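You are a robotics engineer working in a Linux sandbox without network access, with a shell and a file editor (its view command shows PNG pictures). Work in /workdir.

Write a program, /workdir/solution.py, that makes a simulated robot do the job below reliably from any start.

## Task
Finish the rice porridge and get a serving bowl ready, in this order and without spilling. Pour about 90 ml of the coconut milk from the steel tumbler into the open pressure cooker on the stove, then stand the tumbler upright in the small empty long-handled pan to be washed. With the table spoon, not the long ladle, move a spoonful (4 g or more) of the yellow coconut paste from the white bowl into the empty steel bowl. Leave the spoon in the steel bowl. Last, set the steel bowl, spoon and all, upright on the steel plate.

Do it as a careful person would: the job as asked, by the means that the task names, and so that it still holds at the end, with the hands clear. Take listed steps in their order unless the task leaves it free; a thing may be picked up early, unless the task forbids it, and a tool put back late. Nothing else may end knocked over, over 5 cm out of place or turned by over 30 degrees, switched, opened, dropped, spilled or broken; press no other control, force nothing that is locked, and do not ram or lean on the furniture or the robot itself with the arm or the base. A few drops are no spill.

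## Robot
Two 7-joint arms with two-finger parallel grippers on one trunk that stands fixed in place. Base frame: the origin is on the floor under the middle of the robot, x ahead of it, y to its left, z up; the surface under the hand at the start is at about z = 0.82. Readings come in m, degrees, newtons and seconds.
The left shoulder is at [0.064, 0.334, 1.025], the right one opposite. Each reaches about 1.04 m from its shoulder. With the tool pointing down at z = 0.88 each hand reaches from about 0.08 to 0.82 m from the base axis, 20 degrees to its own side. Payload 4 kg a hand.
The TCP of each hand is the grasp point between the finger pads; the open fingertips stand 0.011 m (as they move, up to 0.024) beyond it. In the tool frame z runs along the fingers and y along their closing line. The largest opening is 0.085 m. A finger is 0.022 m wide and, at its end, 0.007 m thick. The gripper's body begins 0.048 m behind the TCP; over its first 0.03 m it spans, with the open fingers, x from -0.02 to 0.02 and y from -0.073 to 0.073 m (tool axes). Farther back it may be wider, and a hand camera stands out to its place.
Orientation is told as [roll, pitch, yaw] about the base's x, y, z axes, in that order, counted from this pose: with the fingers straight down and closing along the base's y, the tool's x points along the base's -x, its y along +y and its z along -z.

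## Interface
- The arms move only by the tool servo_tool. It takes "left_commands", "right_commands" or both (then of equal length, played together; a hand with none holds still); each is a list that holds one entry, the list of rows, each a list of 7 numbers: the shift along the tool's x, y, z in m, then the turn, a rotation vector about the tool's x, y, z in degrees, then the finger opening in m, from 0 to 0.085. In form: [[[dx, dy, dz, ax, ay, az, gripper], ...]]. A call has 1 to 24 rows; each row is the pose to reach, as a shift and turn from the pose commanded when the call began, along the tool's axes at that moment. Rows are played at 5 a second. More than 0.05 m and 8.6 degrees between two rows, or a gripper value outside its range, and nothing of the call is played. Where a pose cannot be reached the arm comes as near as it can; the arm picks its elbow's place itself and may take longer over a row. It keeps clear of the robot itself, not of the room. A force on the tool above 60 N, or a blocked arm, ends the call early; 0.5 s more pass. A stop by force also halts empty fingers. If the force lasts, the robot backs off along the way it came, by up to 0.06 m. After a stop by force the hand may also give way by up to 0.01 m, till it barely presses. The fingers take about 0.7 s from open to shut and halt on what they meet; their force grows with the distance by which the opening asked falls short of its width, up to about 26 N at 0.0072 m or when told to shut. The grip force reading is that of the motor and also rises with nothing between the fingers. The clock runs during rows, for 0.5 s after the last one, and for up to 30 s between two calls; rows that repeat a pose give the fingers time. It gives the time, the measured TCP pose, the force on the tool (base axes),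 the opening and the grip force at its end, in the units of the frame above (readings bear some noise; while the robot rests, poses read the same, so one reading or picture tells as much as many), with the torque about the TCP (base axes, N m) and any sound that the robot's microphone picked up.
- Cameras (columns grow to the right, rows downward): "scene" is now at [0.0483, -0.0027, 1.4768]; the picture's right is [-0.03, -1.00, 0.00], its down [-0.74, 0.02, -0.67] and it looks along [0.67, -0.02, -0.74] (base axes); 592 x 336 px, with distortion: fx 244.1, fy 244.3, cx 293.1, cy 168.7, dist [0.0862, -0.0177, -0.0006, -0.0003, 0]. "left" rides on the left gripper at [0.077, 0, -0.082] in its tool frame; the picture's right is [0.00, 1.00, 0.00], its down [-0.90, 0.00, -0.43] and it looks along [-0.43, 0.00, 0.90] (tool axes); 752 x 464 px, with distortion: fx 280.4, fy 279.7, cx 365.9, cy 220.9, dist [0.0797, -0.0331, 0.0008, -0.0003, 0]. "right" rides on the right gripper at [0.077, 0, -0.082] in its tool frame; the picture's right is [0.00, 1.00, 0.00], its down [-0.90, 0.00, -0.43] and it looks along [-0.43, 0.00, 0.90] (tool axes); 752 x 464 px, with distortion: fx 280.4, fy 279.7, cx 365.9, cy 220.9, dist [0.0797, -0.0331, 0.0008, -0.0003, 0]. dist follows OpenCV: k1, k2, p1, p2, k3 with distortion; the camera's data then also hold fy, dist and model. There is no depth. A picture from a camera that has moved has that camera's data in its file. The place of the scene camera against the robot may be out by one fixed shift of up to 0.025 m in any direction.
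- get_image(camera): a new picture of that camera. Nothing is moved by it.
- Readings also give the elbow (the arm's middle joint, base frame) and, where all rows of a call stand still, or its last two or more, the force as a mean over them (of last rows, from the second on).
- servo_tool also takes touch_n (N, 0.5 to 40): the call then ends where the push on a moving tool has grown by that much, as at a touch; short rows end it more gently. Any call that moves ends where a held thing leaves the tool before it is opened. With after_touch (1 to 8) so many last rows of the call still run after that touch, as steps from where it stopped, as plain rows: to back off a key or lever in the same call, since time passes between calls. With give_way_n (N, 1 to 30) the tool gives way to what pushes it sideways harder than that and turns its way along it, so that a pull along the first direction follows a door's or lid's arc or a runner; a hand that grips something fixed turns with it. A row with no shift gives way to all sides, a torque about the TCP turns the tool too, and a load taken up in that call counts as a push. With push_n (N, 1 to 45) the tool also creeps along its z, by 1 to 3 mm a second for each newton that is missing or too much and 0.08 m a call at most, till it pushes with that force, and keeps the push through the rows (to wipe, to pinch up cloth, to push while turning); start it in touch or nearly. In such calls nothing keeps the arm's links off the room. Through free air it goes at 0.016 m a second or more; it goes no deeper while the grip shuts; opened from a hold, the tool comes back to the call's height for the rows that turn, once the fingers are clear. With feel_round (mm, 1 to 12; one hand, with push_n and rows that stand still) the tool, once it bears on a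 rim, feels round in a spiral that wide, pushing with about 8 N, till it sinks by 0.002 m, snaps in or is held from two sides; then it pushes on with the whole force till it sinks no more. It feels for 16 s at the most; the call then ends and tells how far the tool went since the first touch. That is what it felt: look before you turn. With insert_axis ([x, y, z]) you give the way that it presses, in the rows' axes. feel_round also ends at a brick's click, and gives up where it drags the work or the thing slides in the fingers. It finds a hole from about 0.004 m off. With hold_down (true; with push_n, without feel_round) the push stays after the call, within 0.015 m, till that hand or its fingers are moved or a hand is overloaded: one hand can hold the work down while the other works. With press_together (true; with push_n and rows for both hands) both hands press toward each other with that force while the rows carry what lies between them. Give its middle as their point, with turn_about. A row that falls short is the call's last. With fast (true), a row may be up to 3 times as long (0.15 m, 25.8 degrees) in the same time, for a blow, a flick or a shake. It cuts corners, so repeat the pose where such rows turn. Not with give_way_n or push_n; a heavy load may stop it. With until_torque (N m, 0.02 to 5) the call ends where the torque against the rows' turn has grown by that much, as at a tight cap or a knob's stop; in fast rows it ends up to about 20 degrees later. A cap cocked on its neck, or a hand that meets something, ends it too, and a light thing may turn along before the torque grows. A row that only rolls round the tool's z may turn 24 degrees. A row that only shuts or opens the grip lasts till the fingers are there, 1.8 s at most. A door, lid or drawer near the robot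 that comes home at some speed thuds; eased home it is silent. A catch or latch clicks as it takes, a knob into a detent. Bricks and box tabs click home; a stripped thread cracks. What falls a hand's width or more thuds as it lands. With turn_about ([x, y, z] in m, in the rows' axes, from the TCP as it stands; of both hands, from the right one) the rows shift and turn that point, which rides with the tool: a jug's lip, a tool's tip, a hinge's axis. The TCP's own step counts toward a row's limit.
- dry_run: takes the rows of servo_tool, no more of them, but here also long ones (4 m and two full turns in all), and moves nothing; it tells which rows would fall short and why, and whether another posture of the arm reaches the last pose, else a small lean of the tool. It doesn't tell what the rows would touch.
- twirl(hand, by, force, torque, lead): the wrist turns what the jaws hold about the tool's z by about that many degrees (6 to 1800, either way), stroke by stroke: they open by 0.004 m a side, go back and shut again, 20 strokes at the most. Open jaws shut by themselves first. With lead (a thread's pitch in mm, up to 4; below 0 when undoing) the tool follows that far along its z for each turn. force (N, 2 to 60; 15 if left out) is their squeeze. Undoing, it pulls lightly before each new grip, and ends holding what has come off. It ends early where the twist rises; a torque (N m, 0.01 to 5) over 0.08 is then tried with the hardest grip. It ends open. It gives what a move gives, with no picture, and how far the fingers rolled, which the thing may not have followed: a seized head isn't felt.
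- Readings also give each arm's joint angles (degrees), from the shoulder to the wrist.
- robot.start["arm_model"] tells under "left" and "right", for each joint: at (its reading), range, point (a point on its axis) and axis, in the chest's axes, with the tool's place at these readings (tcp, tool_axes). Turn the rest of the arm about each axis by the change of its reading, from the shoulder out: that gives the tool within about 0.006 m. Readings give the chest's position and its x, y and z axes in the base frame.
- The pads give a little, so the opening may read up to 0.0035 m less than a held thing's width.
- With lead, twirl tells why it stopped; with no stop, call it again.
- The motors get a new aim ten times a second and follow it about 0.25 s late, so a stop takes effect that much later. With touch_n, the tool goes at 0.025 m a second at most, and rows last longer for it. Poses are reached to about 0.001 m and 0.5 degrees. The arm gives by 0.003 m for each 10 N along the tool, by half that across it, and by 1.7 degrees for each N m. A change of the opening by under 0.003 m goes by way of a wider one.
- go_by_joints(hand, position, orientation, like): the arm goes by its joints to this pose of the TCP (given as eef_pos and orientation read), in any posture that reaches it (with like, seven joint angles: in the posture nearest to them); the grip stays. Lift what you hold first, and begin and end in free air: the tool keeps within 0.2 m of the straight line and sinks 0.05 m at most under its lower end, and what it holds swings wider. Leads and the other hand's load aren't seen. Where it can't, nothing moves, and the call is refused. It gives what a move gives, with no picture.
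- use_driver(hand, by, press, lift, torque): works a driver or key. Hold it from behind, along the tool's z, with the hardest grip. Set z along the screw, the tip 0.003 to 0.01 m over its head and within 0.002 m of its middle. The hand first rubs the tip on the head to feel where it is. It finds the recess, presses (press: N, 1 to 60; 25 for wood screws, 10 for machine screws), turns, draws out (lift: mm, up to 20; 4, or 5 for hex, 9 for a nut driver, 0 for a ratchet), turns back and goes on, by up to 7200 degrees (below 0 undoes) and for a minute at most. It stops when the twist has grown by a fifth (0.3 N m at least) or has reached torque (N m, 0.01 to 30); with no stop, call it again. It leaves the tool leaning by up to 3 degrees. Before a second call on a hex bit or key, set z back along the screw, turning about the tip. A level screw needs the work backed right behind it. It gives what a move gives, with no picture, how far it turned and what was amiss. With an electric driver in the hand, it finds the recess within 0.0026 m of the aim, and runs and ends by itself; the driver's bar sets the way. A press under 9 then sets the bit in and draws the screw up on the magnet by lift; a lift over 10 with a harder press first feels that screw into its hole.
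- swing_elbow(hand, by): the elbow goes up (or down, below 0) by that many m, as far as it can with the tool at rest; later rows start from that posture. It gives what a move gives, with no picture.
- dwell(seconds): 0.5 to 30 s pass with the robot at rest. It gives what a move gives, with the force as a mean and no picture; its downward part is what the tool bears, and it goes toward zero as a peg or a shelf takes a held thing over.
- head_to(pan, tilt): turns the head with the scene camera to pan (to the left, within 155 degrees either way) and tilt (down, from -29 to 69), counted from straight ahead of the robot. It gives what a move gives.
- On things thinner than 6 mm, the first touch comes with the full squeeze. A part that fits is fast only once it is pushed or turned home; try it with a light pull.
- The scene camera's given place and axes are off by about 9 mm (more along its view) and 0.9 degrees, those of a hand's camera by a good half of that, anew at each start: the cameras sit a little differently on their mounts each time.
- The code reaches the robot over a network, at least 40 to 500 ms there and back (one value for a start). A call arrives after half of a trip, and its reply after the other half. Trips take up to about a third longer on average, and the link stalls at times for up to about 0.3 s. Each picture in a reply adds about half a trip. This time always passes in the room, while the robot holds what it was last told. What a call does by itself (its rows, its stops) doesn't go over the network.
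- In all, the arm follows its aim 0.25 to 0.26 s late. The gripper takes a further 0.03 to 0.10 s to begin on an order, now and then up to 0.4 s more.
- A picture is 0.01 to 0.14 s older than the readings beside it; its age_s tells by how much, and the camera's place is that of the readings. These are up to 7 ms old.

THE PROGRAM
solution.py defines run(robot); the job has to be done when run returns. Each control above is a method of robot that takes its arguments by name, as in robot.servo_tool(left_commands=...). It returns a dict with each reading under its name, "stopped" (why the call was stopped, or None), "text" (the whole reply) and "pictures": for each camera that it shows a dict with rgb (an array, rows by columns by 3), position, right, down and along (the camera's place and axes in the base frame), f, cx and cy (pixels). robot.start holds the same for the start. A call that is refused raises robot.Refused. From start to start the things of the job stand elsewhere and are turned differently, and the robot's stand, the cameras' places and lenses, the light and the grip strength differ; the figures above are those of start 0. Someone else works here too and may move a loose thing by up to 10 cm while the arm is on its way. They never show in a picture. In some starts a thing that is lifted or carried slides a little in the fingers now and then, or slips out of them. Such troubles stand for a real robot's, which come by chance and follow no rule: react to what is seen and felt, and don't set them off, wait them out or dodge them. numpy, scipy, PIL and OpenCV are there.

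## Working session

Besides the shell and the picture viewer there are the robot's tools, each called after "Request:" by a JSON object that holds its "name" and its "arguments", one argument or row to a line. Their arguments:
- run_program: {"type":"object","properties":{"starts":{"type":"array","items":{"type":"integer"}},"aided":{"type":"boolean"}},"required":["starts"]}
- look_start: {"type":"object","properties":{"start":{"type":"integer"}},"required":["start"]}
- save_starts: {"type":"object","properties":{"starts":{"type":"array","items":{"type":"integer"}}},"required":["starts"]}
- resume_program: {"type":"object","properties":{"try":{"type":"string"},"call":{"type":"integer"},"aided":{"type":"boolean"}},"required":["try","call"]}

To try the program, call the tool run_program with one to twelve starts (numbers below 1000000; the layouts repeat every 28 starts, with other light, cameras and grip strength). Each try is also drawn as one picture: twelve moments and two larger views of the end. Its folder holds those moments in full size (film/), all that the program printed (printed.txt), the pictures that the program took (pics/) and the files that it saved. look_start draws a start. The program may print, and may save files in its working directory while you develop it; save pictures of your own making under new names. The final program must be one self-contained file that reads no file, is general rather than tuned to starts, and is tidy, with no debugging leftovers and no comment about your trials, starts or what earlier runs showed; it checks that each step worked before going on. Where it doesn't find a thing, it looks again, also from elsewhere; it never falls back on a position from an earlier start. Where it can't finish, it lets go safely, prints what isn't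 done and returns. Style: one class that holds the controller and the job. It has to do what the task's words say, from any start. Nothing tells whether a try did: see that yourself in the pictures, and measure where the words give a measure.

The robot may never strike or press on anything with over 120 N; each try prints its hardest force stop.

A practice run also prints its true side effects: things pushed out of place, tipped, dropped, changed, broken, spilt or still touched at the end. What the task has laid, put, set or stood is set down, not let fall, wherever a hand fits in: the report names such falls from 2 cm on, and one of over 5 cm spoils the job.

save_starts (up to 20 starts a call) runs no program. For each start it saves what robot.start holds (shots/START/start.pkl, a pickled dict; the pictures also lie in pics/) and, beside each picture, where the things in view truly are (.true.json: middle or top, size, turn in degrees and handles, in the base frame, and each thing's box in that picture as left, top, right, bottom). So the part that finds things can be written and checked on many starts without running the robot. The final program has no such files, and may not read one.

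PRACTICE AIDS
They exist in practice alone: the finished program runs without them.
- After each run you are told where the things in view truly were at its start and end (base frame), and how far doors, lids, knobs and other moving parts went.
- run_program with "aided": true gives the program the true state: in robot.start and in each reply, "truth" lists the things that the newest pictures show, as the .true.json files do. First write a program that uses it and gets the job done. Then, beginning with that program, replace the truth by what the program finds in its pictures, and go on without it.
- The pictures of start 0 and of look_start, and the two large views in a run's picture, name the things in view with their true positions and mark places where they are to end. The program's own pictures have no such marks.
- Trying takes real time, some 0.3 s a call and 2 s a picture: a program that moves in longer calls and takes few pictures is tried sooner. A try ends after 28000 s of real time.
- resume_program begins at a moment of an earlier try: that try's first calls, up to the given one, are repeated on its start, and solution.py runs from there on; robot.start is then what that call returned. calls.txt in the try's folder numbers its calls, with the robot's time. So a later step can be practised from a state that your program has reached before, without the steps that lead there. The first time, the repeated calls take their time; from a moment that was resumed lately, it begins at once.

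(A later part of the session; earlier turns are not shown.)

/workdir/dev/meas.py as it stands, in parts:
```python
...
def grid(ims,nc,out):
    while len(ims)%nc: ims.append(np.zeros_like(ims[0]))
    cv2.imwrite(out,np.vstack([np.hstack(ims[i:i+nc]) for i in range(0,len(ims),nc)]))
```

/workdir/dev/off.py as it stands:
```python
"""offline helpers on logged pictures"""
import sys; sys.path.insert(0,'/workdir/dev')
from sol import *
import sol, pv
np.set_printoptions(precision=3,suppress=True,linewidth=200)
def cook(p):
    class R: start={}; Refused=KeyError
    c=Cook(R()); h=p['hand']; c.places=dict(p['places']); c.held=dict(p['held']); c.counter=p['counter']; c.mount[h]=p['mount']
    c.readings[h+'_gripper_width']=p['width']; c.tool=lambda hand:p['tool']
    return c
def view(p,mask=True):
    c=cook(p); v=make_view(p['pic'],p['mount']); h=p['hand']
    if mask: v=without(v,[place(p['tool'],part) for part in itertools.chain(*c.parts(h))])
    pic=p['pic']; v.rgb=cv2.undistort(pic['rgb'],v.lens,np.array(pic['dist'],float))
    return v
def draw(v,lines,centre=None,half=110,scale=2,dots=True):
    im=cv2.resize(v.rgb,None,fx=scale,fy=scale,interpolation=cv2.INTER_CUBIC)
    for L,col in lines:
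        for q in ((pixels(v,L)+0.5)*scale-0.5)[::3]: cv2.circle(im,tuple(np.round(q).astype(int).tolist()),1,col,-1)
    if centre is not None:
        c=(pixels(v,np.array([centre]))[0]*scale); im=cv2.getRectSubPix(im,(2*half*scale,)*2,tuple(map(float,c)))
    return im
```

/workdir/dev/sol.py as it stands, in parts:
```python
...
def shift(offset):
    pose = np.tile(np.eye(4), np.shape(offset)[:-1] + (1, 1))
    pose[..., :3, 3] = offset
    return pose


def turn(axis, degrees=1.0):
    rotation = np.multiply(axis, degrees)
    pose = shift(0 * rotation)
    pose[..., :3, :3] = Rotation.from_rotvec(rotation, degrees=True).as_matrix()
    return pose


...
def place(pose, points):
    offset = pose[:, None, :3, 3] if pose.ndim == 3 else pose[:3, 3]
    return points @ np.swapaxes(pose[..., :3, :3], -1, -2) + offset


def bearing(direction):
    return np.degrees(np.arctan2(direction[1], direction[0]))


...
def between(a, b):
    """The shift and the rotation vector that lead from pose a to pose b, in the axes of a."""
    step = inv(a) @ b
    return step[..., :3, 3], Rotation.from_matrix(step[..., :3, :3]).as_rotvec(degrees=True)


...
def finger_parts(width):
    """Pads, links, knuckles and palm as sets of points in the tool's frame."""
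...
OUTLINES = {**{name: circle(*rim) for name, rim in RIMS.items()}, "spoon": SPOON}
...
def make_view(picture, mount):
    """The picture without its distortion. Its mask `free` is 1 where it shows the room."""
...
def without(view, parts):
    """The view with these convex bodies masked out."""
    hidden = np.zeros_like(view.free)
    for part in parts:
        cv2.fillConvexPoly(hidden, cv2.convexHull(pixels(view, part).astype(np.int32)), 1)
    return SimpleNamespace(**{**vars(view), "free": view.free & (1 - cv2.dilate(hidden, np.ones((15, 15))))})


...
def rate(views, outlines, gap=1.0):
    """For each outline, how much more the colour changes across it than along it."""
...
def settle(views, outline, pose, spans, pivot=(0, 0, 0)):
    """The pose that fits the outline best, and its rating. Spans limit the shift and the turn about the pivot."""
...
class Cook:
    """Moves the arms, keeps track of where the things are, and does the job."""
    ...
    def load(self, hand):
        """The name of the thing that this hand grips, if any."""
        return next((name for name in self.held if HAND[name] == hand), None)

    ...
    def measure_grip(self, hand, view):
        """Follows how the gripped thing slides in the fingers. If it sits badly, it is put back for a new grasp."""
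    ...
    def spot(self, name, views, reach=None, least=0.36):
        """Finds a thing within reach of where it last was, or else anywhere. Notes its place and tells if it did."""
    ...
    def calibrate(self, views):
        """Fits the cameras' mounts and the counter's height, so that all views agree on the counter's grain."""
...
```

View /workdir/out/a.png

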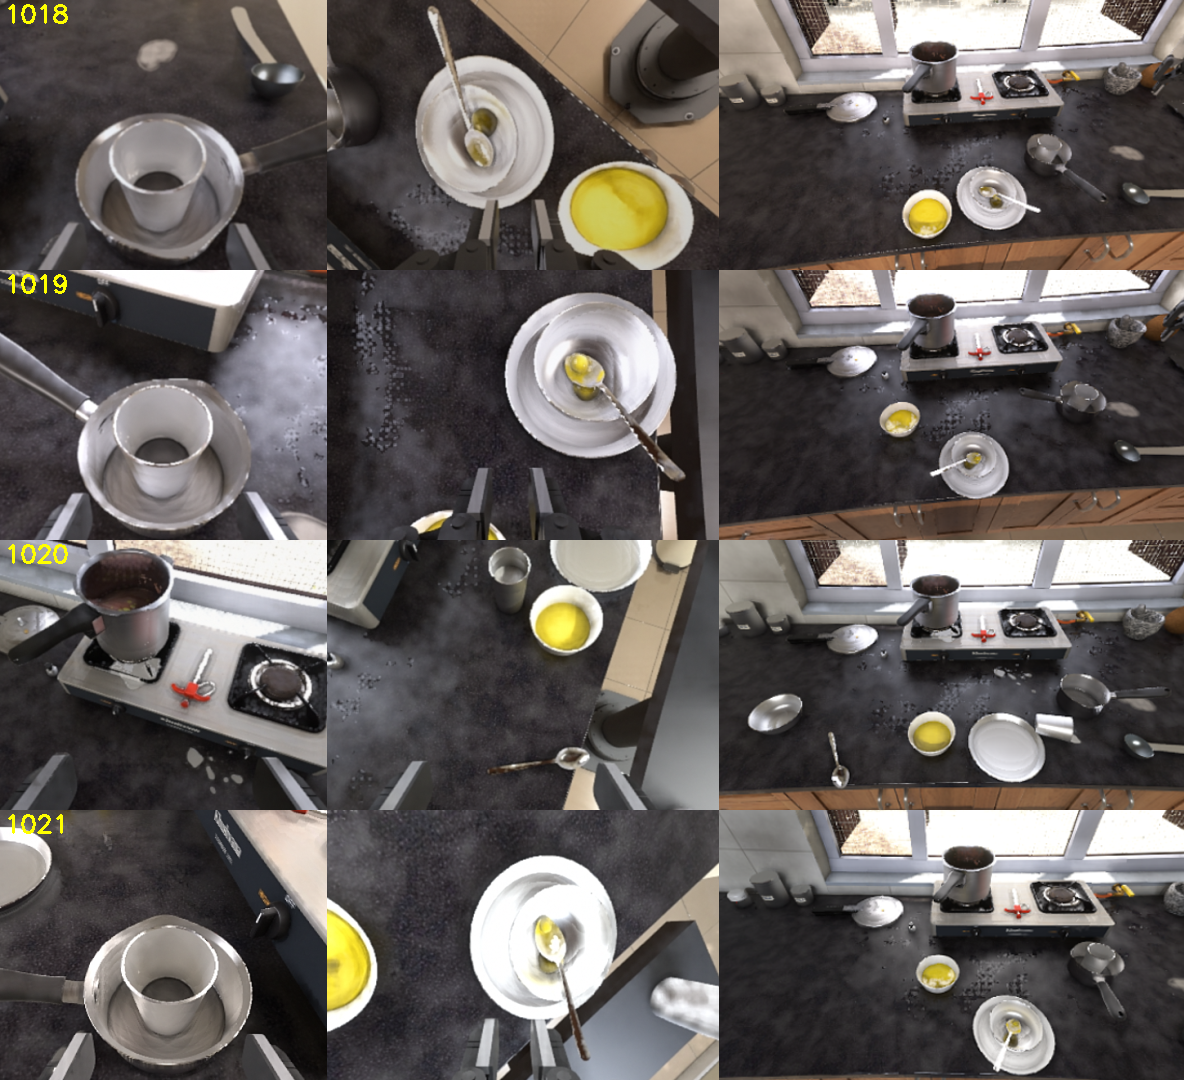

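View /workdir/out/b.png

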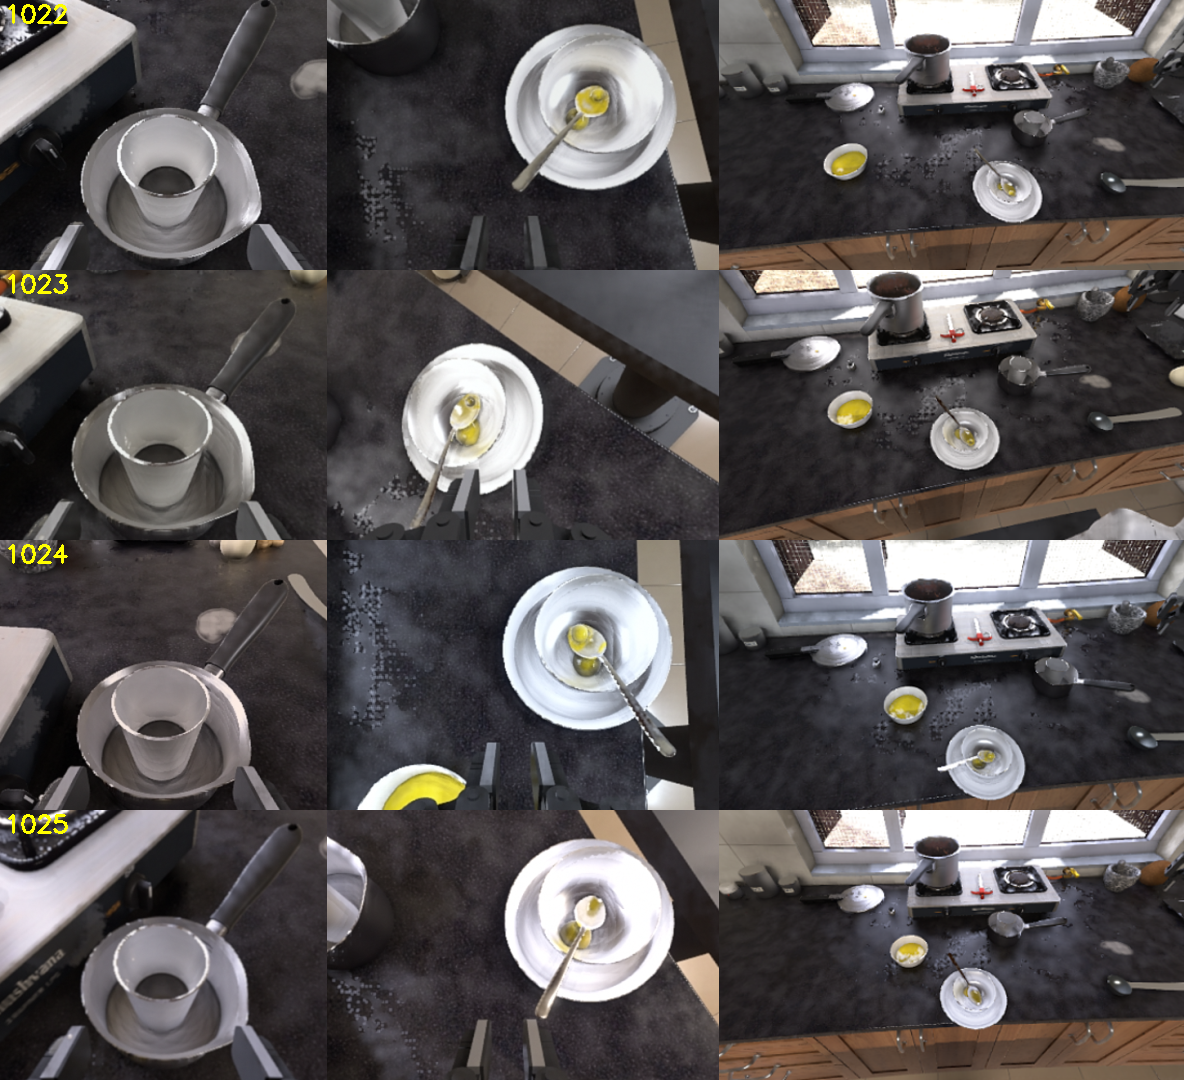

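View /workdir/out/c.png

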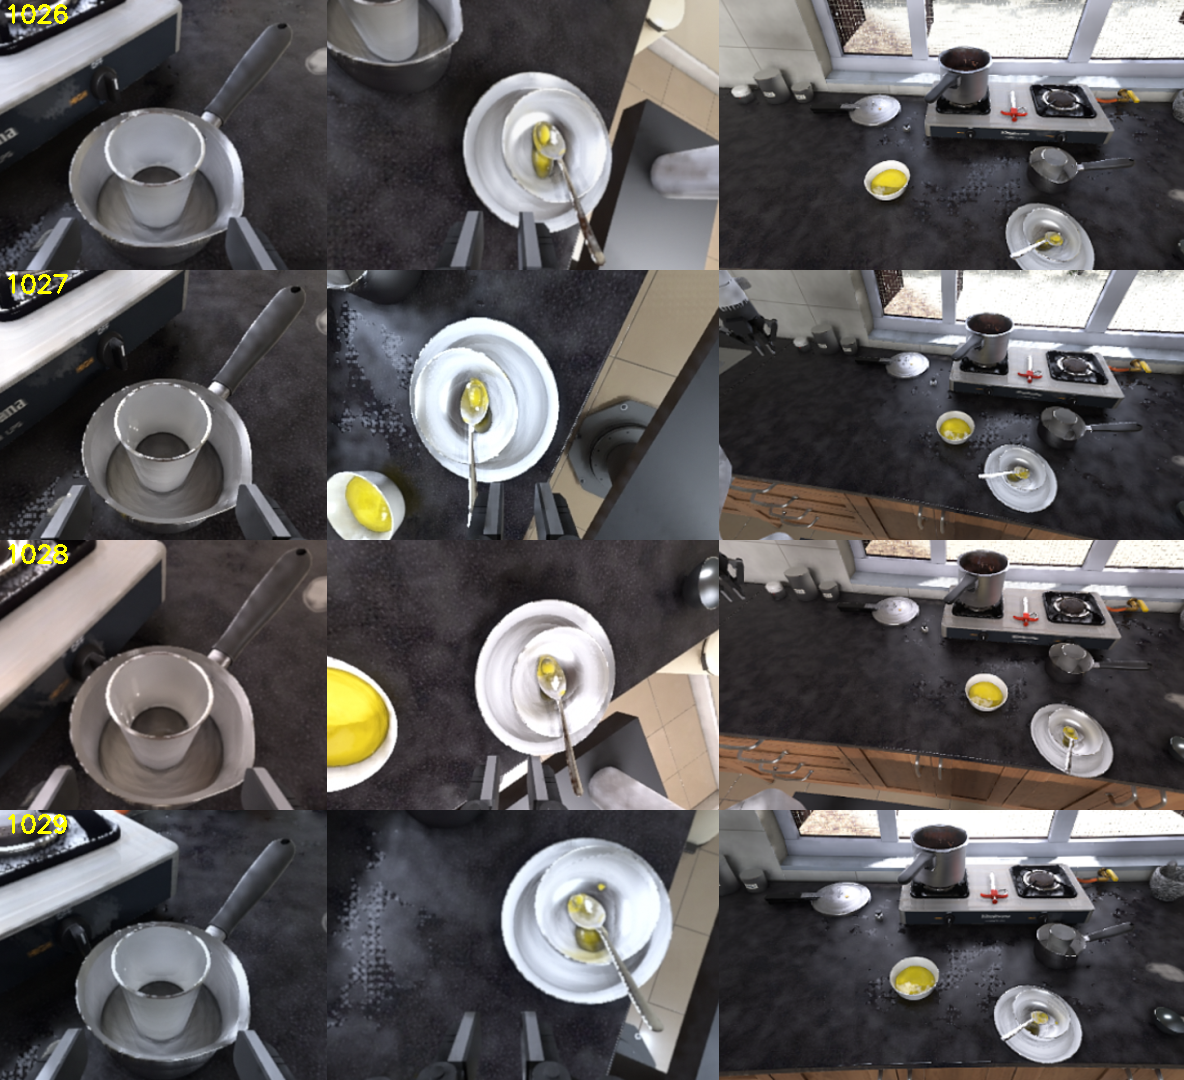

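```bash
cd /workdir && cat dev/t31.py; ls runs/034_start1026; ls runs/034_start1026/pics | tr '\n' ' '; sed -n 135,215p runs/034_start1026/calls.txt | cut -c1-260
```

```text
"""sets of views of a fallen bowl -> out/tipsets.pkl"""
import sys,json,glob,pickle; sys.path.insert(0,'/workdir/dev')
from off import *
sets=[]
P=pv.load('031_start1017')
for idx in ([9,10,11,12],[14,15,16,17],[19,20,21,22]):
    c=cook(P[idx[0]]); sets.append(('031 %d'%idx[0],[view(P[k]) for k in idx],c.places,c.counter,(np.array([0.451,0.375,0.863]),37)))
d='runs/028_start1017/pics/'; F=sorted(glob.glob(d+'*_left.png')+glob.glob(d+'*_right.png'))
def pic(f):
    p=json.load(open(f[:-4]+'.json')); p['rgb']=cv2.imread(f)[...,::-1].copy(); return p
def tool(v):
    cam=shift([0.077,0,-0.082]); cam[:3,:3]=np.transpose([[0,1,0],[-0.9026,0,-0.4305],[-0.4305,0,0.9026]]); return v.given@inv(cam)
def mk(f,mount,w):
    p=pic(f); v=make_view(p,mount); v=without(v,[place(tool(v),q) for q in finger_parts(w)]); v.rgb=cv2.undistort(p['rgb'],v.lens,np.array(p['dist'],float)); return v
print([f.split('/')[-1][:-4] for f in F])
c=cook(P[9]); c.mount={h:np.eye(4) for h in SIDE}
F0=[f for f in F if not f.split('/')[-1].startswith('000')]
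V={'left':[mk(f,np.eye(4),0.085) for f in F0[:4]],'right':[mk(f,np.eye(4),0.085) for f in F0[4:8]]}
c.calibrate(V); print(c.counter)
n=[int(f.split('/')[-1][:3]) for f in F0]
k=n.index(157)
for j in range(k,len(n)): pass
G=[f for f,m in zip(F0,n) if m>=157]
pv.grid([cv2.putText(cv2.resize(pic(f)['rgb'],None,fx=.3,fy=.3,interpolation=cv2.INTER_AREA),f.split('/')[-1][:3],(3,14),0,.5,(255,255,0),1) for f in G[:24]],6,'out/a.png')
pickle.dump((sets,[mk(f,c.mount['left'],0.03) for f in G[:24]],c.counter,c.places),open('out/tip0.pkl','wb'))
calls.txt
film
film.png
pics
printed.txt
solution.py
000_left.json 000_left.png 000_right.json 000_right.png 000_scene.json 000_scene.png 007_left.json 007_left.png 011_left.json 011_left.png 015_left.json 015_left.png 018_left.json 018_left.png 023_right.json 023_right.png 027_right.json 027_right.png 031_right.json 031_right.png 034_right.json 034_right.png 043_right.json 043_right.png 046_right.json 046_right.png 052_right.json 052_right.png 055_right.json 055_right.png 060_right.json 060_right.png 069_right.json 069_right.png 075_right.json 075_right.png 084_right.json 084_right.png 087_right.json 087_right.png 096_left.json 096_left.png 100_left.json 100_left.png 108_left.json 108_left.png 112_left.json 112_left.png 122_left.json 122_left.png 128_left.json 128_left.png 133_left.json 133_left.png 139_left.json 139_left.png 143_left.json 143_left.png 148_left.json 148_left.png 151_left.json 151_left.png 157_left.json 157_left.png 163_left.json 163_left.png 170_left.json 170_left.png 189_left.json 189_left.png 192_left.json 192_left.png 197_left.json 197_left.png 200_left.json 200_left.png 204_left.json 204_left.png 207_left.json 207_left.png 212_left.json 212_left.png 215_left.json 215_left.png 219_left.json 219_left.png 223_left.json 223_left.png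 229_left.json 229_left.png 233_left.json 233_left.png 237_left.json 237_left.png 239_left.json 239_left.png 243_left.json 243_left.png 246_left.json 246_left.png 249_left.json 249_left.png 254_left.json 254_left.png 257_left.json 257_left.png 261_left.json 261_left.png 264_left.json 264_left.png 270_left.json 270_left.png 275_left.json 275_left.png 282_left.json 282_left.png 286_left.json 286_left.png 135 274.0 s get_image
136 276.2 s servo_tool
137 277.8 s servo_tool
138 279.4 s servo_tool
139 280.2 s dry_run
140 281.9 s servo_tool
141 283.1 s dwell
142 283.2 s get_image
143 285.4 s servo_tool
144 286.9 s servo_tool
145 288.5 s servo_tool
146 289.4 s dry_run
147 293.6 s servo_tool
148 297.8 s servo_tool
149 299.1 s servo_tool
150 300.1 s servo_tool
151 302.5 s servo_tool
152 302.9 s dry_run
153 304.9 s servo_tool
154 309.2 s go_by_joints
155 310.3 s servo_tool
156 311.9 s dry_run
157 315.3 s servo_tool
158 316.5 s dwell
159 316.6 s get_image
160 318.1 s servo_tool
161 319.4 s dwell
162 319.5 s get_image
163 320.2 s dry_run
164 322.3 s servo_tool
165 323.6 s dwell
166 323.6 s get_image
167 325.9 s servo_tool
168 327.1 s dwell
169 327.2 s get_image
170 330.6 s dry_run
171 334.9 s servo_tool
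172 336.1 s dwell
173 336.2 s get_image
174 337.7 s servo_tool
175 338.9 s dwell
176 339.0 s get_image
177 339.7 s dry_run
178 343.8 s servo_tool
179 344.9 s dwell
180 345.1 s get_image
181 347.3 s servo_tool
182 348.6 s dwell
183 348.7 s get_image
184 352.0 s dry_run
185 356.0 s servo_tool
186 357.2 s dwell
187 357.3 s get_image
188 359.0 s servo_tool
189 360.2 s dwell
190 360.3 s get_image
191 364.1 s servo_tool
192 365.3 s servo_tool
193 366.3 s servo_tool
194 367.9 s servo_tool
195 369.1 s dwell
196 369.2 s get_image
197 370.2 s dry_run
198 374.4 s servo_tool
199 375.6 s dwell
200 375.7 s get_image
201 378.0 s servo_tool
202 379.2 s dwell
203 379.3 s get_image
204 385.8 s dwell
205 385.9 s get_image
206 386.8 s dry_run
207 388.6 s servo_tool
208 389.8 s dwell
209 389.9 s get_image
210 392.0 s servo_tool
211 393.2 s dwell
212 393.3 s get_image
213 396.4 s servo_tool
214 397.6 s dwell
215 397.7 s get_image
```

```bash
cd /workdir && tail -40 runs/036_start1026/log.txt | cut -c1-220; cat runs/034_start1026/pics/157_left.json
```

```text
227 at steel bowl heading -70 pitch 39 near 0.0 [-95.4, 35.0, -50.6, 111.8, -9.5, 63.2, 121.5]
228 pic 23 left call 108
   grip spoon [-1.548 -0.05   0.673] [-0.    -1.125 -0.   ] w 0.0097  err [-1.29  -3.916  0.911] tilt 3/1
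   spot steel bowl 1 0.015 True 0.72 [0.345 0.406] 0 err [-1.87  0.08] yaw -119
233 stop stopped in row 8 (left hand): the force on the tool changed by as much [[0.3191, 0.4853, 0.8989], [0.2, 0.3, -0.2], 0.0097]
238 pic 24 left call 114
241 pic 25 left call 117
   laid steel bowl 2 True 0.37 yaw -71 true -70 27 err [ 0.011 -1.397  1.34 ]
241 == serve_bowl call 117
244 go way near 0.0
248 at steel bowl heading -70 pitch 20 near 0.1 [-52.4, 34.4, -45.2, 79.0, 11.1, 90.8, 76.4]
249 pic 26 left call 122
   spot steel bowl 1 0.015 True 0.73 [0.347 0.405] 0 err [-0.04 -0.88] yaw -119
252 pic 27 left call 125
   spot steel bowl 1 0.015 True 0.66 [0.347 0.405] 0 err [-0.08 -1.36] yaw -119
261 pic 28 left call 130
   grip steel bowl [  5.551  -2.25  -10.172] [-0.   -3.75 -0.  ] w 0.0026  err [ 0.08  -0.712 -0.515] tilt 4/3
261 go way near 0.0
270 at plate heading -19 pitch 18 near 0.0 [33.9, 29.5, -30.2, 85.3, 6.8, 52.7, -44.4]
271 pic 29 left call 135
   grip steel bowl [ 1.076 -1.65  -4.956] [ 0.   -1.25  0.  ] w 0.0026  err [-0.301 -2.286 -1.005] tilt 2/1
   spot plate 1 0.015 True 0.64 [ 0.374 -0.23 ] 0 err [-0.04 -0.13] yaw -96
277 stop stopped in row 8 (left hand): the force on the tool changed by as much [[0.3948, -0.1653, 0.8916], [-0.5, 1.0, -0.4], 0.0029]
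282 pic 30 left call 142
285 pic 31 left call 145
   spot steel bowl 2 0.015 False 0.34 [ 0.373 -0.233] 0 err [-0.539 -2.582] yaw -63
   spot steel bowl 2 0.015 True 0.34 [ 0.374 -0.233] -20 err [-0.229 -2.512] yaw -63
   laid steel bowl 2 False 0.25 yaw -16 true -19 26 err [-1.55  -2.861 -1.856]
   spot plate 2 0.015 True 0.77 [ 0.374 -0.231] 0 err [-0.49 -1.22] yaw -96
   laid steel bowl 2 False 0.25 yaw -16 true -19 26 err [-1.55  -2.861 -1.856]
290 pic 32 left call 147
290 go way near 0.0
294 at steel bowl heading -80 pitch 30 near 0.0 [14.1, 14.7, -53.3, 108.2, 6.4, 34.2, 12.0]
295 pic 33 left call 151
299 pic 34 left call 154
   spot steel bowl 2 0.13 False 0.35 [ 0.374 -0.231] 0 err [-0.229 -0.512] yaw -63
   spot steel bowl 2 0.015 True 0.35 [ 0.374 -0.229] -20 err [0.001 0.898] yaw -63
   laid steel bowl 2 True 0.29 yaw -17 true -19 26 err [-2.064 -2.06  -3.733]
299 go way near 0.0
305 at None heading -90 pitch 20 near 0.0 [-54.9, 35.4, -63.2, 65.0, 10.8, 96.2, 88.3]
{"position": [0.4445, 0.4014, 1.0152], "right": [-0.9413, -0.1583, 0.2982], "down": [-0.1885, 0.9792, -0.075], "along": [-0.2801, -0.1268, -0.9515], "f": 280.4, "cx": 365.9, "cy": 220.9, "fy": 279.7, "dist": [0.0797, -0.0331, 0.0008, -0.0003, 0], "model": "radial", "age_s": 0.135}
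```

```bash
cd /workdir && cat dev/off.py dev/pv.py; sed -n 108,135p runs/034_start1026/calls.txt
```

```text
"""offline helpers on logged pictures"""
import sys; sys.path.insert(0,'/workdir/dev')
from sol import *
import sol, pv
np.set_printoptions(precision=3,suppress=True,linewidth=200)
def cook(p):
    class R: start={}; Refused=KeyError
    c=Cook(R()); h=p['hand']; c.places=dict(p['places']); c.held=dict(p['held']); c.counter=p['counter']; c.mount[h]=p['mount']
    c.readings[h+'_gripper_width']=p['width']; c.tool=lambda hand:p['tool']
    return c
def view(p,mask=True):
    c=cook(p); v=make_view(p['pic'],p['mount']); h=p['hand']
    if mask: v=without(v,[place(p['tool'],part) for part in itertools.chain(*c.parts(h))])
    pic=p['pic']; v.rgb=cv2.undistort(pic['rgb'],v.lens,np.array(pic['dist'],float))
    return v
def draw(v,lines,centre=None,half=110,scale=2,dots=True):
    im=cv2.resize(v.rgb,None,fx=scale,fy=scale,interpolation=cv2.INTER_CUBIC)
    for L,col in lines:
        for q in ((pixels(v,L)+0.5)*scale-0.5)[::3]: cv2.circle(im,tuple(np.round(q).astype(int).tolist()),1,col,-1)
    if centre is not None:
        c=(pixels(v,np.array([centre]))[0]*scale); im=cv2.getRectSubPix(im,(2*half*scale,)*2,tuple(map(float,c)))
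    return im
"""python3 dev/pv.py run out ncols scale idx..."""
import sys,pickle,cv2,numpy as np,glob
sys.path.insert(0,'/workdir/dev')
def load(run):
    if not run.startswith('runs'): run='runs/'+run
    P=pickle.load(open('/workdir/'+run+'/pics.pkl','rb'))
    for p in P: p['pic']['rgb']=cv2.imdecode(p['pic']['rgb'],1)
    return P
def grid(ims,nc,out):
    h=max(i.shape[0] for i in ims); w=max(i.shape[1] for i in ims); nr=-(-len(ims)//nc)
    G=np.zeros((nr*h,nc*w,3),np.uint8)
    for k,i in enumerate(ims): G[k//nc*h:k//nc*h+i.shape[0],k%nc*w:k%nc*w+i.shape[1]]=i
    cv2.imwrite(out,G[...,::-1])
if __name__=='__main__':
    P=load(sys.argv[1]); ims=[]; s=float(sys.argv[4])
    for k in map(int,sys.argv[5:]):
        im=cv2.resize(P[k]['pic']['rgb'],None,fx=s,fy=s,interpolation=cv2.INTER_AREA if s<1 else cv2.INTER_CUBIC)
        cv2.putText(im,str(k),(4,16),0,0.6,(255,255,0),2); ims.append(im)
    grid(ims,int(sys.argv[3]),sys.argv[2])
108 233.0 s get_image
109 235.8 s servo_tool
110 238.2 s servo_tool
111 239.2 s servo_tool
112 241.6 s servo_tool
113 242.8 s dwell
114 242.9 s get_image
115 244.4 s servo_tool
116 245.6 s dwell
117 245.8 s get_image
118 248.4 s servo_tool
119 250.2 s dry_run
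120 251.8 s servo_tool
121 253.0 s dwell
122 253.1 s get_image
123 254.7 s servo_tool
124 255.9 s dwell
125 256.0 s get_image
126 260.0 s servo_tool
127 261.2 s servo_tool
128 263.0 s servo_tool
129 264.2 s dwell
130 264.3 s get_image
131 265.5 s dry_run
132 269.1 s servo_tool
133 272.7 s servo_tool
134 273.9 s dwell
135 274.0 s get_image
```

```bash
cd /workdir && cat > dev/plain.py <<'EOF'
"""load the plain pictures of an unlogged run"""
import sys,json,glob,pickle; sys.path.insert(0,'/workdir/dev')
from off import *
def pic(f):
    p=json.load(open(f[:-4]+'.json')); p['rgb']=cv2.imread(f)[...,::-1].copy(); return p
def tool(v):
    cam=shift([0.077,0,-0.082]); cam[:3,:3]=np.transpose([[0,1,0],[-0.9026,0,-0.4305],[-0.4305,0,0.9026]]); return v.given@inv(cam)
def mk(f,mount,w=None):
    p=pic(f); v=make_view(p,mount)
    if w is not None: v=without(v,[place(tool(v),q) for q in finger_parts(w)])
    v.rgb=cv2.undistort(p['rgb'],v.lens,np.array(p['dist'],float)); v.n=int(f.split('/')[-1][:3]); return v
def start(run):
    d='/workdir/runs/%s/pics/'%run; F=[f for f in sorted(glob.glob(d+'*_left.png')+glob.glob(d+'*_right.png')) if not f.split('/')[-1].startswith('000')]
    class R: start={}; Refused=KeyError
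    c=Cook(R())
    V={'left':[mk(f,np.eye(4),0.085) for f in F[:4]],'right':[mk(f,np.eye(4),0.085) for f in F[4:8]]}
    c.calibrate(V)
    for n in OUTLINES: c.spot(n,V['left']+V['right'])
    return c,{int(f.split('/')[-1][:3]):f for f in F}
EOF
cat > dev/t34.py <<'EOF'
from plain import *
c,F=start('034_start1026'); print(c.counter,{k:v[:3,3] for k,v in c.places.items()})
ims=[]
for n in (148,151,157,163,170):
    v=mk(F[n],c.mount['left']); t=tool(v); print(n,t[:3,3],Rotation.from_matrix((t@turn(Y,180))[:3,:3]).as_euler('xyz',degrees=True))
v=mk(F[151],c.mount['left'],0.03); c.spot('steel bowl',[v],0.015); print(c.seen)
t=tool(v); grasp=t@shift(0.07*Z); grip=inv(grasp)@c.places['steel bowl']; first=grip@turn(Z,bearing(grip[1,:3])+90); print(first)
c.first_grip=first; c.held={'steel bowl':first}; c.readings['left_gripper_width']=0.0026
for n in (157,163,170):
    v=mk(F[n],c.mount['left']); t=tool(v); c.tool=lambda h:t
    g=c.held['steel bowl']; c.measure_grip('left',v); h=c.held['steel bowl']
    print(n,between(first,h),rate([v],place(t@h,OUTLINES['steel bowl'])[None]),(t@h)[:3,3],(t@h)[:3,2])
    p,r=settle([v],OUTLINES['steel bowl'],t@first,[0.025,0.004,0.025,0,30,0],place(inv(first),0.012*Z)); print('  wide',between(first,inv(t)@p),r,p[:3,3],p[:3,2])
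    ims.append(draw(v,[(place(t@first,OUTLINES['steel bowl']),(0,0,255)),(place(t@h,OUTLINES['steel bowl']),(255,0,0)),(place(p,OUTLINES['steel bowl']),(0,255,0))],scale=1))
pv.grid(ims,2,'out/a.png')
EOF
cd dev && python3 t34.py; cd ..; ls -la out/a.png dev/out 2>/dev/null
```

```text
0.8202482803832664 {'white bowl': array([0.512, 0.215, 0.82 ]), 'steel bowl': array([0.348, 0.404, 0.82 ]), 'pan': array([ 0.59, -0.28,  0.82]), 'plate': array([ 0.374, -0.23 ,  0.82 ]), 'tumbler': array([0.464, 0.04 , 0.82 ]), 'cooker': array([ 0.9  , -0.002,  0.82 ]), 'spoon': array([0.369, 0.03 , 0.82 ])}
148 [0.431 0.504 0.994] [ 19.211  28.312 109.497]
151 [0.418 0.459 0.929] [ 19.352  28.771 109.566]
157 [0.408 0.421 0.911] [ 19.837  28.512 109.319]
163 [ 0.437 -0.176  0.966] [ 23.29   45.387 102.225]
170 [ 0.436 -0.184  0.958] [ 22.774  43.538 101.168]
('steel bowl', np.float32(0.7227763), array([[1.   , 0.   , 0.   , 0.346],
       [0.   , 1.   , 0.   , 0.406],
       [0.   , 0.   , 1.   , 0.82 ],
       [0.   , 0.   , 0.   , 1.   ]]))
[[ 0.864  0.146  0.481 -0.029]
 [ 0.    -0.957  0.29   0.045]
 [ 0.503 -0.251 -0.827  0.06 ]
 [ 0.     0.     0.     1.   ]]
157 (array([-0.013, -0.001,  0.013]), array([ 0.  , 17.25,  0.  ])) [0.219] [0.344 0.419 0.873] [ 0.057 -0.294  0.954]
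  wide (array([-0.013, -0.002,  0.013]), array([ 0., 17., -0.])) 0.22113099838923483 [0.344 0.418 0.874] [ 0.056 -0.29   0.955]
163 (array([-0.014,  0.001,  0.023]), array([ 0.  , 15.25,  0.  ])) [0.208] [ 0.376 -0.176  0.938] [-0.     0.029  1.   ]
  wide (array([-0.008, -0.002,  0.01 ]), array([-0.,  9., -0.])) 0.17472071307046072 [ 0.373 -0.185  0.927] [-0.001  0.138  0.99 ]
170 (array([-0.018,  0.004,  0.026]), array([-0.  , 16.75,  0.  ])) [0.217] [ 0.378 -0.177  0.932] [-0.   -0.03  1.  ]
  wide (array([ 0.   , -0.005, -0.008]), array([-0.,  0., -0.])) 0.21187159148129547 [ 0.369 -0.204  0.903] [0.002 0.259 0.966]
-rw-r--r-- 1 agent agent 1936110 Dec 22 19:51 out/a.png
```

```bash
cd /workdir && PYTHONDONTWRITEBYTECODE=1 python3 dev/t34.py >/dev/null; ls -la out/a.png
```

```text
-rw-r--r-- 1 agent agent 1254623 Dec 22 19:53 out/a.png
```

View /workdir/out/a.png

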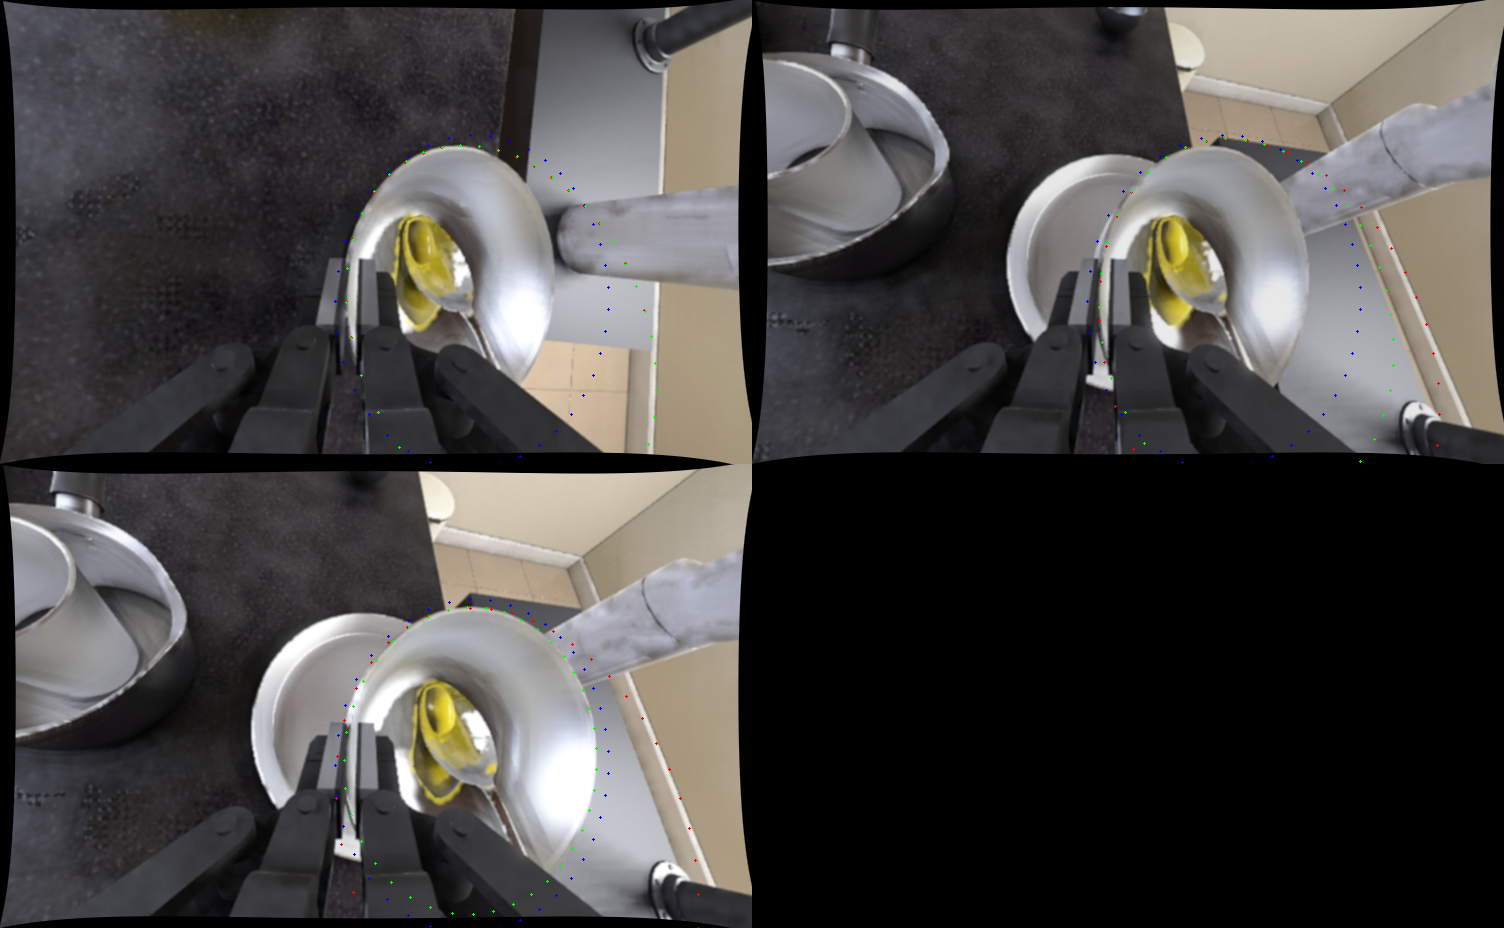

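```bash
cd /workdir && cat > dev/t35.py <<'EOF'
"""collect in-hand pictures of the steel bowl"""
from plain import *
import os
S=[]
for d in sorted(glob.glob('/workdir/runs/0[1-3]*')):
    if not os.path.exists(d+'/pics.pkl'): continue
    try: P=pickle.load(open(d+'/pics.pkl','rb'))
    except Exception as e: continue
    first=None
    for k,p in enumerate(P):
        if 'steel bowl' in p.get('held',{}):
            if 'pick_up' in p['where'][-3:] or first is None: first=p['held']['steel bowl']
            q=dict(p); q['run']=d.split('/')[-1]; q['k']=k; q['first']=first
            S.append(q)
print(len(S),len({s['run'] for s in S}))
pickle.dump(S,open('/workdir/out/bowlgrips.pkl','wb'))
from collections import Counter
print(Counter(s['run'][:3] for s in S))
EOF
python3 dev/t35.py; grep -h 'grip steel bowl' runs/02[0-9]*/log.txt runs/03*/log.txt | cut -c1-150 | awk '{print}' | tail -70
```

```text
208 79
Counter({'033': 32, '032': 29, '015': 22, '024': 22, '022': 16, '023': 16, '019': 14, '020': 14, '012': 12, '014': 12, '011': 8, '010': 4, '036': 4, '031': 3})
   grip steel bowl [-0.   -0.75  0.6 ] [-0. -0. -0.] w 0.0050  err [-1.28  -0.568 -0.352] tilt 1/0
   grip steel bowl [-1.473 -1.55  -0.98 ] [ 0.    1.25 -0.  ] w 0.0050  err [-0.983 -2.661 -1.588] tilt 0/2
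   grip steel bowl [ 1.445 -3.05  -0.613] [0. 2. 0.] w 0.0037  err [-1.732 -1.819 -0.369] tilt 36/36
   grip steel bowl [-0.526  1.35  -2.374] [-0.    0.75  0.  ] w 0.0031  err [ 1.72   0.557 -1.783] tilt 1/1
   grip steel bowl [ 1.233  0.15  -1.828] [ 0. -3.  0.] w 0.0031  err [ 1.228 -0.733 -2.3  ] tilt 4/3
   grip steel bowl [-2.578 -2.     0.634] [ 0.  -1.5 -0. ] w 0.0053  err [ 0.248 -1.333 -0.139] tilt 1/2
   grip steel bowl [ 2.2  -2.05 -0.6 ] [-0. -0. -0.] w 0.0053  err [-2.716 -1.195 -0.347] tilt 0/0
   grip steel bowl [-0.798  0.8    4.018] [-0. -2. -0.] w 0.0066  err [1.734 1.548 2.645] tilt 2/2
   grip steel bowl [ 0.128 -0.45   0.032] [-0.    0.75  0.  ] w 0.0066  err [1.707 1.439 2.773] tilt 2/1
   grip steel bowl [ 0.194 -2.35   0.037] [ 0.  2. -0.] w 0.0058  err [-1.673  0.038 -0.35 ] tilt 1/3
   grip steel bowl [1.93  0.15  0.707] [-0.   -2.75 -0.  ] w 0.0058  err [-2.375  0.518  0.499] tilt 2/3
   grip steel bowl [-0.328 -1.9   -2.166] [-0.  2. -0.] w 0.0057  err [-1.906 -0.22   0.326] tilt 24/25
   grip steel bowl [-3.4 -3.2 -0. ] [ 0.  0. -0.] w 0.0037  err [ 0.753 -1.345 -0.285] tilt 0/0
   grip steel bowl [ 0.  -0.8 -0. ] [-0.  0.  0.] w 0.0037  err [-2.557 -1.692 -0.09 ] tilt 1/0
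   grip steel bowl [-0.    1.35  1.6 ] [ 0.  0. -0.] w 0.0055  err [ 2.619 -0.554  1.347] tilt 1/0
   grip steel bowl [ 0.6 -0.3 -0. ] [ 0. -0.  0.] w 0.0055  err [ 2.472 -0.398  1.247] tilt 1/0
   grip steel bowl [ 0.527  0.95  -1.014] [-0.   -0.75  0.  ] w 0.0044  err [ 0.462 -1.084 -0.383] tilt 25/25
   grip steel bowl [  9.429  -2.4   -11.453] [ 0. -3. -0.] w 0.0028  err [ 0.788 -1.417 -0.668] tilt 4/3
   grip steel bowl [-0.   -0.25 -0.6 ] [ 0. -0. -0.] w 0.0028  err [ 0.152 -1.087 -1.088] tilt 1/0
   grip steel bowl [  2.56  -1.7  -12.02] [-0.   -2.25 -0.  ] w 0.0029  err [ 4.396 -0.949  1.364] tilt 1/2
   grip steel bowl [ 2.923 -1.45  -5.586] [-0.    0.75 -0.  ] w 0.0031  err [-1.27  -5.426  0.198] tilt 3/1
   grip steel bowl [-0.075 -0.15   0.007] [ 0.   -0.75  0.  ] w 0.0028  err [ 0.276 -0.469  0.421] tilt 51/50
   grip steel bowl [-2.4 -0.1  0.6] [-0. -0. -0.] w 0.0052  err [ 0.926 -1.421  0.118] tilt 1/0
   grip steel bowl [ 2.861  0.65  -3.357] [-0.   -4.25  0.  ] w 0.0037  err [-0.565 -1.065 -1.695] tilt 5/4
   grip steel bowl [ 4.711 -2.55   3.434] [ 0.    1.25 -0.  ] w 0.0035  err [ 3.905 -0.387  1.352] tilt 3/2
   grip steel bowl [-0.113 -1.95   0.061] [-0.   -0.75  0.  ] w 0.0035  err [-3.984 -3.324  1.49 ] tilt 2/1
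   grip steel bowl [-0.086 -2.75  -1.595] [-0.   -0.75 -0.  ] w 0.0057  err [-2.609 -1.092 -1.274] tilt 40/39
   grip steel bowl [ 0.759  0.85  -0.561] [ 0.    1.25 -0.  ] w 0.0027  err [ 0.046 -0.212 -1.713] tilt 1/1
   grip steel bowl [ 1.453 -0.7   -0.585] [ 0.   -1.25 -0.  ] w 0.0027  err [-0.589 -0.694 -2.117] tilt 2/1
   grip steel bowl [  7.872  -2.    -12.868] [-0.   -6.25  0.  ] w 0.0060  err [-1.18   0.374 -0.917] tilt 6/6
   grip steel bowl [ 6.893 -1.95   4.873] [-0.  -3.5  0. ] w 0.0060  err [ 4.369 -0.373  8.464] tilt 4/4
   grip steel bowl [ 0.224  1.9   -2.327] [ 0.  3. -0.] w 0.0034  err [ 1.793 -2.427 -4.951] tilt 23/26
   grip steel bowl [-0.873 -1.7    1.601] [ 0.    1.25 -0.  ] w 0.0056  err [-1.388 -1.736 -0.852] tilt 1/1
   grip steel bowl [ 1.941 -0.35   0.636] [ 0. -2. -0.] w 0.0056  err [-2.658  0.874  0.353] tilt 1/2
   grip steel bowl [ 0.  -1.8  1.6] [ 0.  0. -0.] w 0.0059  err [ 1.348 -0.726  0.889] tilt 1/0
   grip steel bowl [ 0.6 -0.7 -0.6] [-0. -0. -0.] w 0.0059  err [ 0.801 -1.509  0.698] tilt 1/0
   grip steel bowl [-0.849 -1.6   -0.558] [0.   1.25 0.  ] w 0.0055  err [-0.789 -2.453 -0.419] tilt 50/50
   grip steel bowl [ 3.   -3.05  0.6 ] [ 0. -0.  0.] w 0.0028  err [-1.632 -3.882 -0.148] tilt 0/0
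   grip steel bowl [0.4  0.75 0.6 ] [ 0.  0. -0.] w 0.0028  err [-4.294 -1.483  0.244] tilt 1/0
   grip steel bowl [2.463 0.65  4.001] [ 0.    0.75 -0.  ] w 0.0046  err [0.33  0.461 0.717] tilt 3/1
   grip steel bowl [-0.  -0.2  0. ] [-0.  0. -0.] w 0.0046  err [-0.034  0.915  0.892] tilt 2/0
   grip steel bowl [-0.404  2.45  -0.616] [ 0.    3.75 -0.  ] w 0.0052  err [ 0.196  1.053 -2.38 ] tilt 60/62
   grip steel bowl [1.065 1.    0.03 ] [0.   0.75 0.  ] w 0.0056  err [0.291 1.731 0.163] tilt 1/0
   grip steel bowl [ 0.291 -1.35  -2.399] [ 0.   -1.25 -0.  ] w 0.0054  err [ 0.072  0.548 -0.485] tilt 2/1
   grip steel bowl [ 5.194 -2.55   4.279] [-0.  2. -0.] w 0.0040  err [ 2.076 -0.489  1.862] tilt 3/2
   grip steel bowl [ 1.035  0.45  -1.137] [-0.   -0.75 -0.  ] w 0.0040  err [1.203 0.075 0.839] tilt 3/1
   grip steel bowl [1.148 0.35  5.002] [ 0.    1.75 -0.  ] w 0.0057  err [1.19  0.47  1.191] tilt 41/43
   grip steel bowl [ 2.2  0.5 -0.6] [0. 0. 0.] w 0.0027  err [ 0.327 -1.04   1.613] tilt 1/0
   grip steel bowl [  0.524  -2.2   -10.993] [ 0.   -0.75  0.  ] w 0.0030  err [-0.855  0.412  0.392] tilt 2/1
   grip steel bowl [-0.6  -0.45 -0.6 ] [0. 0. 0.] w 0.0030  err [-1.265 -0.66  -0.321] tilt 0/0
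   grip steel bowl [ 6.2  -0.45  4.  ] [-0. -0.  0.] w 0.0046  err [-0.668  1.357  0.175] tilt 2/0
   grip steel bowl [0.253 1.05  0.074] [ 0.   -0.75 -0.  ] w 0.0038  err [0.439 0.853 0.815] tilt 2/1
   grip steel bowl [1.918 1.05  0.663] [0. 3. 0.] w 0.0050  err [ 0.621  0.    -2.779] tilt 51/52
   grip steel bowl [ 1.   -0.85  1.  ] [-0. -0.  0.] w 0.0028  err [-0.142  0.698  2.389] tilt 62/63
   grip steel bowl [ 0.463 -1.15  -1.598] [0.   0.75 0.  ] w 0.0059  err [ 1.555 -1.929  0.098] tilt 1/1
   grip steel bowl [ 0.709  4.2   -7.738] [-0. -5.  0.] w 0.0042  err [ 2.584  0.034 -4.721] tilt 7/5
   grip steel bowl [ 2.172 -4.05   0.586] [-0.    1.25  0.  ] w 0.0031  err [-1.835 -0.512 -0.591] tilt 1/2
   grip steel bowl [ 0.812 -0.55   0.097] [-0.   -1.25  0.  ] w 0.0031  err [-2.368  1.143 -0.184] tilt 2/2
   grip steel bowl [ 3.551 -1.15   0.023] [0.  1.5 0. ] w 0.0030  err [-1.14  -0.525 -1.573] tilt 1/2
   grip steel bowl [ 7.   -0.75  0.  ] [ 0.  0. -0.] w 0.0032  err [-1.07   0.001 -1.342] tilt 2/1
   grip steel bowl [ 1.946  0.3   -1.355] [ 0. -2.  0.] w 0.0032  err [-1.585 -0.249 -2.181] tilt 3/2
   grip steel bowl [0.542 0.5   0.413] [-0.   -0.75  0.  ] w 0.0058  err [ 0.557  0.565 -0.67 ] tilt 1/1
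   grip steel bowl [ 0.169 -0.6    0.001] [-0.  2. -0.] w 0.0058  err [ 1.052 -1.47  -0.459] tilt 0/2
   grip steel bowl [ 3.156 -1.45   0.656] [-0.    1.25 -0.  ] w 0.0029  err [-0.021 -1.275  1.894] tilt 58/59
   grip steel bowl [ 0.94   3.6   -3.907] [-0.  3. -0.] w 0.0062  err [ 3.002  2.989 -3.174] tilt 1/3
   grip steel bowl [-1.069  0.55   0.079] [ 0.  -1.5 -0. ] w 0.0062  err [ 4.295 -3.865 -3.454] tilt 3/2
   grip steel bowl [1.6  1.75 3.  ] [-0.  0.  0.] w 0.0060  err [-0.6    1.614  2.717] tilt 1/0
   grip steel bowl [ 0.  -0.7 -0.6] [ 0.  0. -0.] w 0.0060  err [0.993 0.837 1.319] tilt 1/0
   grip steel bowl [  5.551  -2.25  -10.172] [-0.   -3.75 -0.  ] w 0.0026  err [ 0.08  -0.712 -0.515] tilt 4/3
   grip steel bowl [ 1.076 -1.65  -4.956] [ 0.   -1.25  0.  ] w 0.0026  err [-0.301 -2.286 -1.005] tilt 2/1
```

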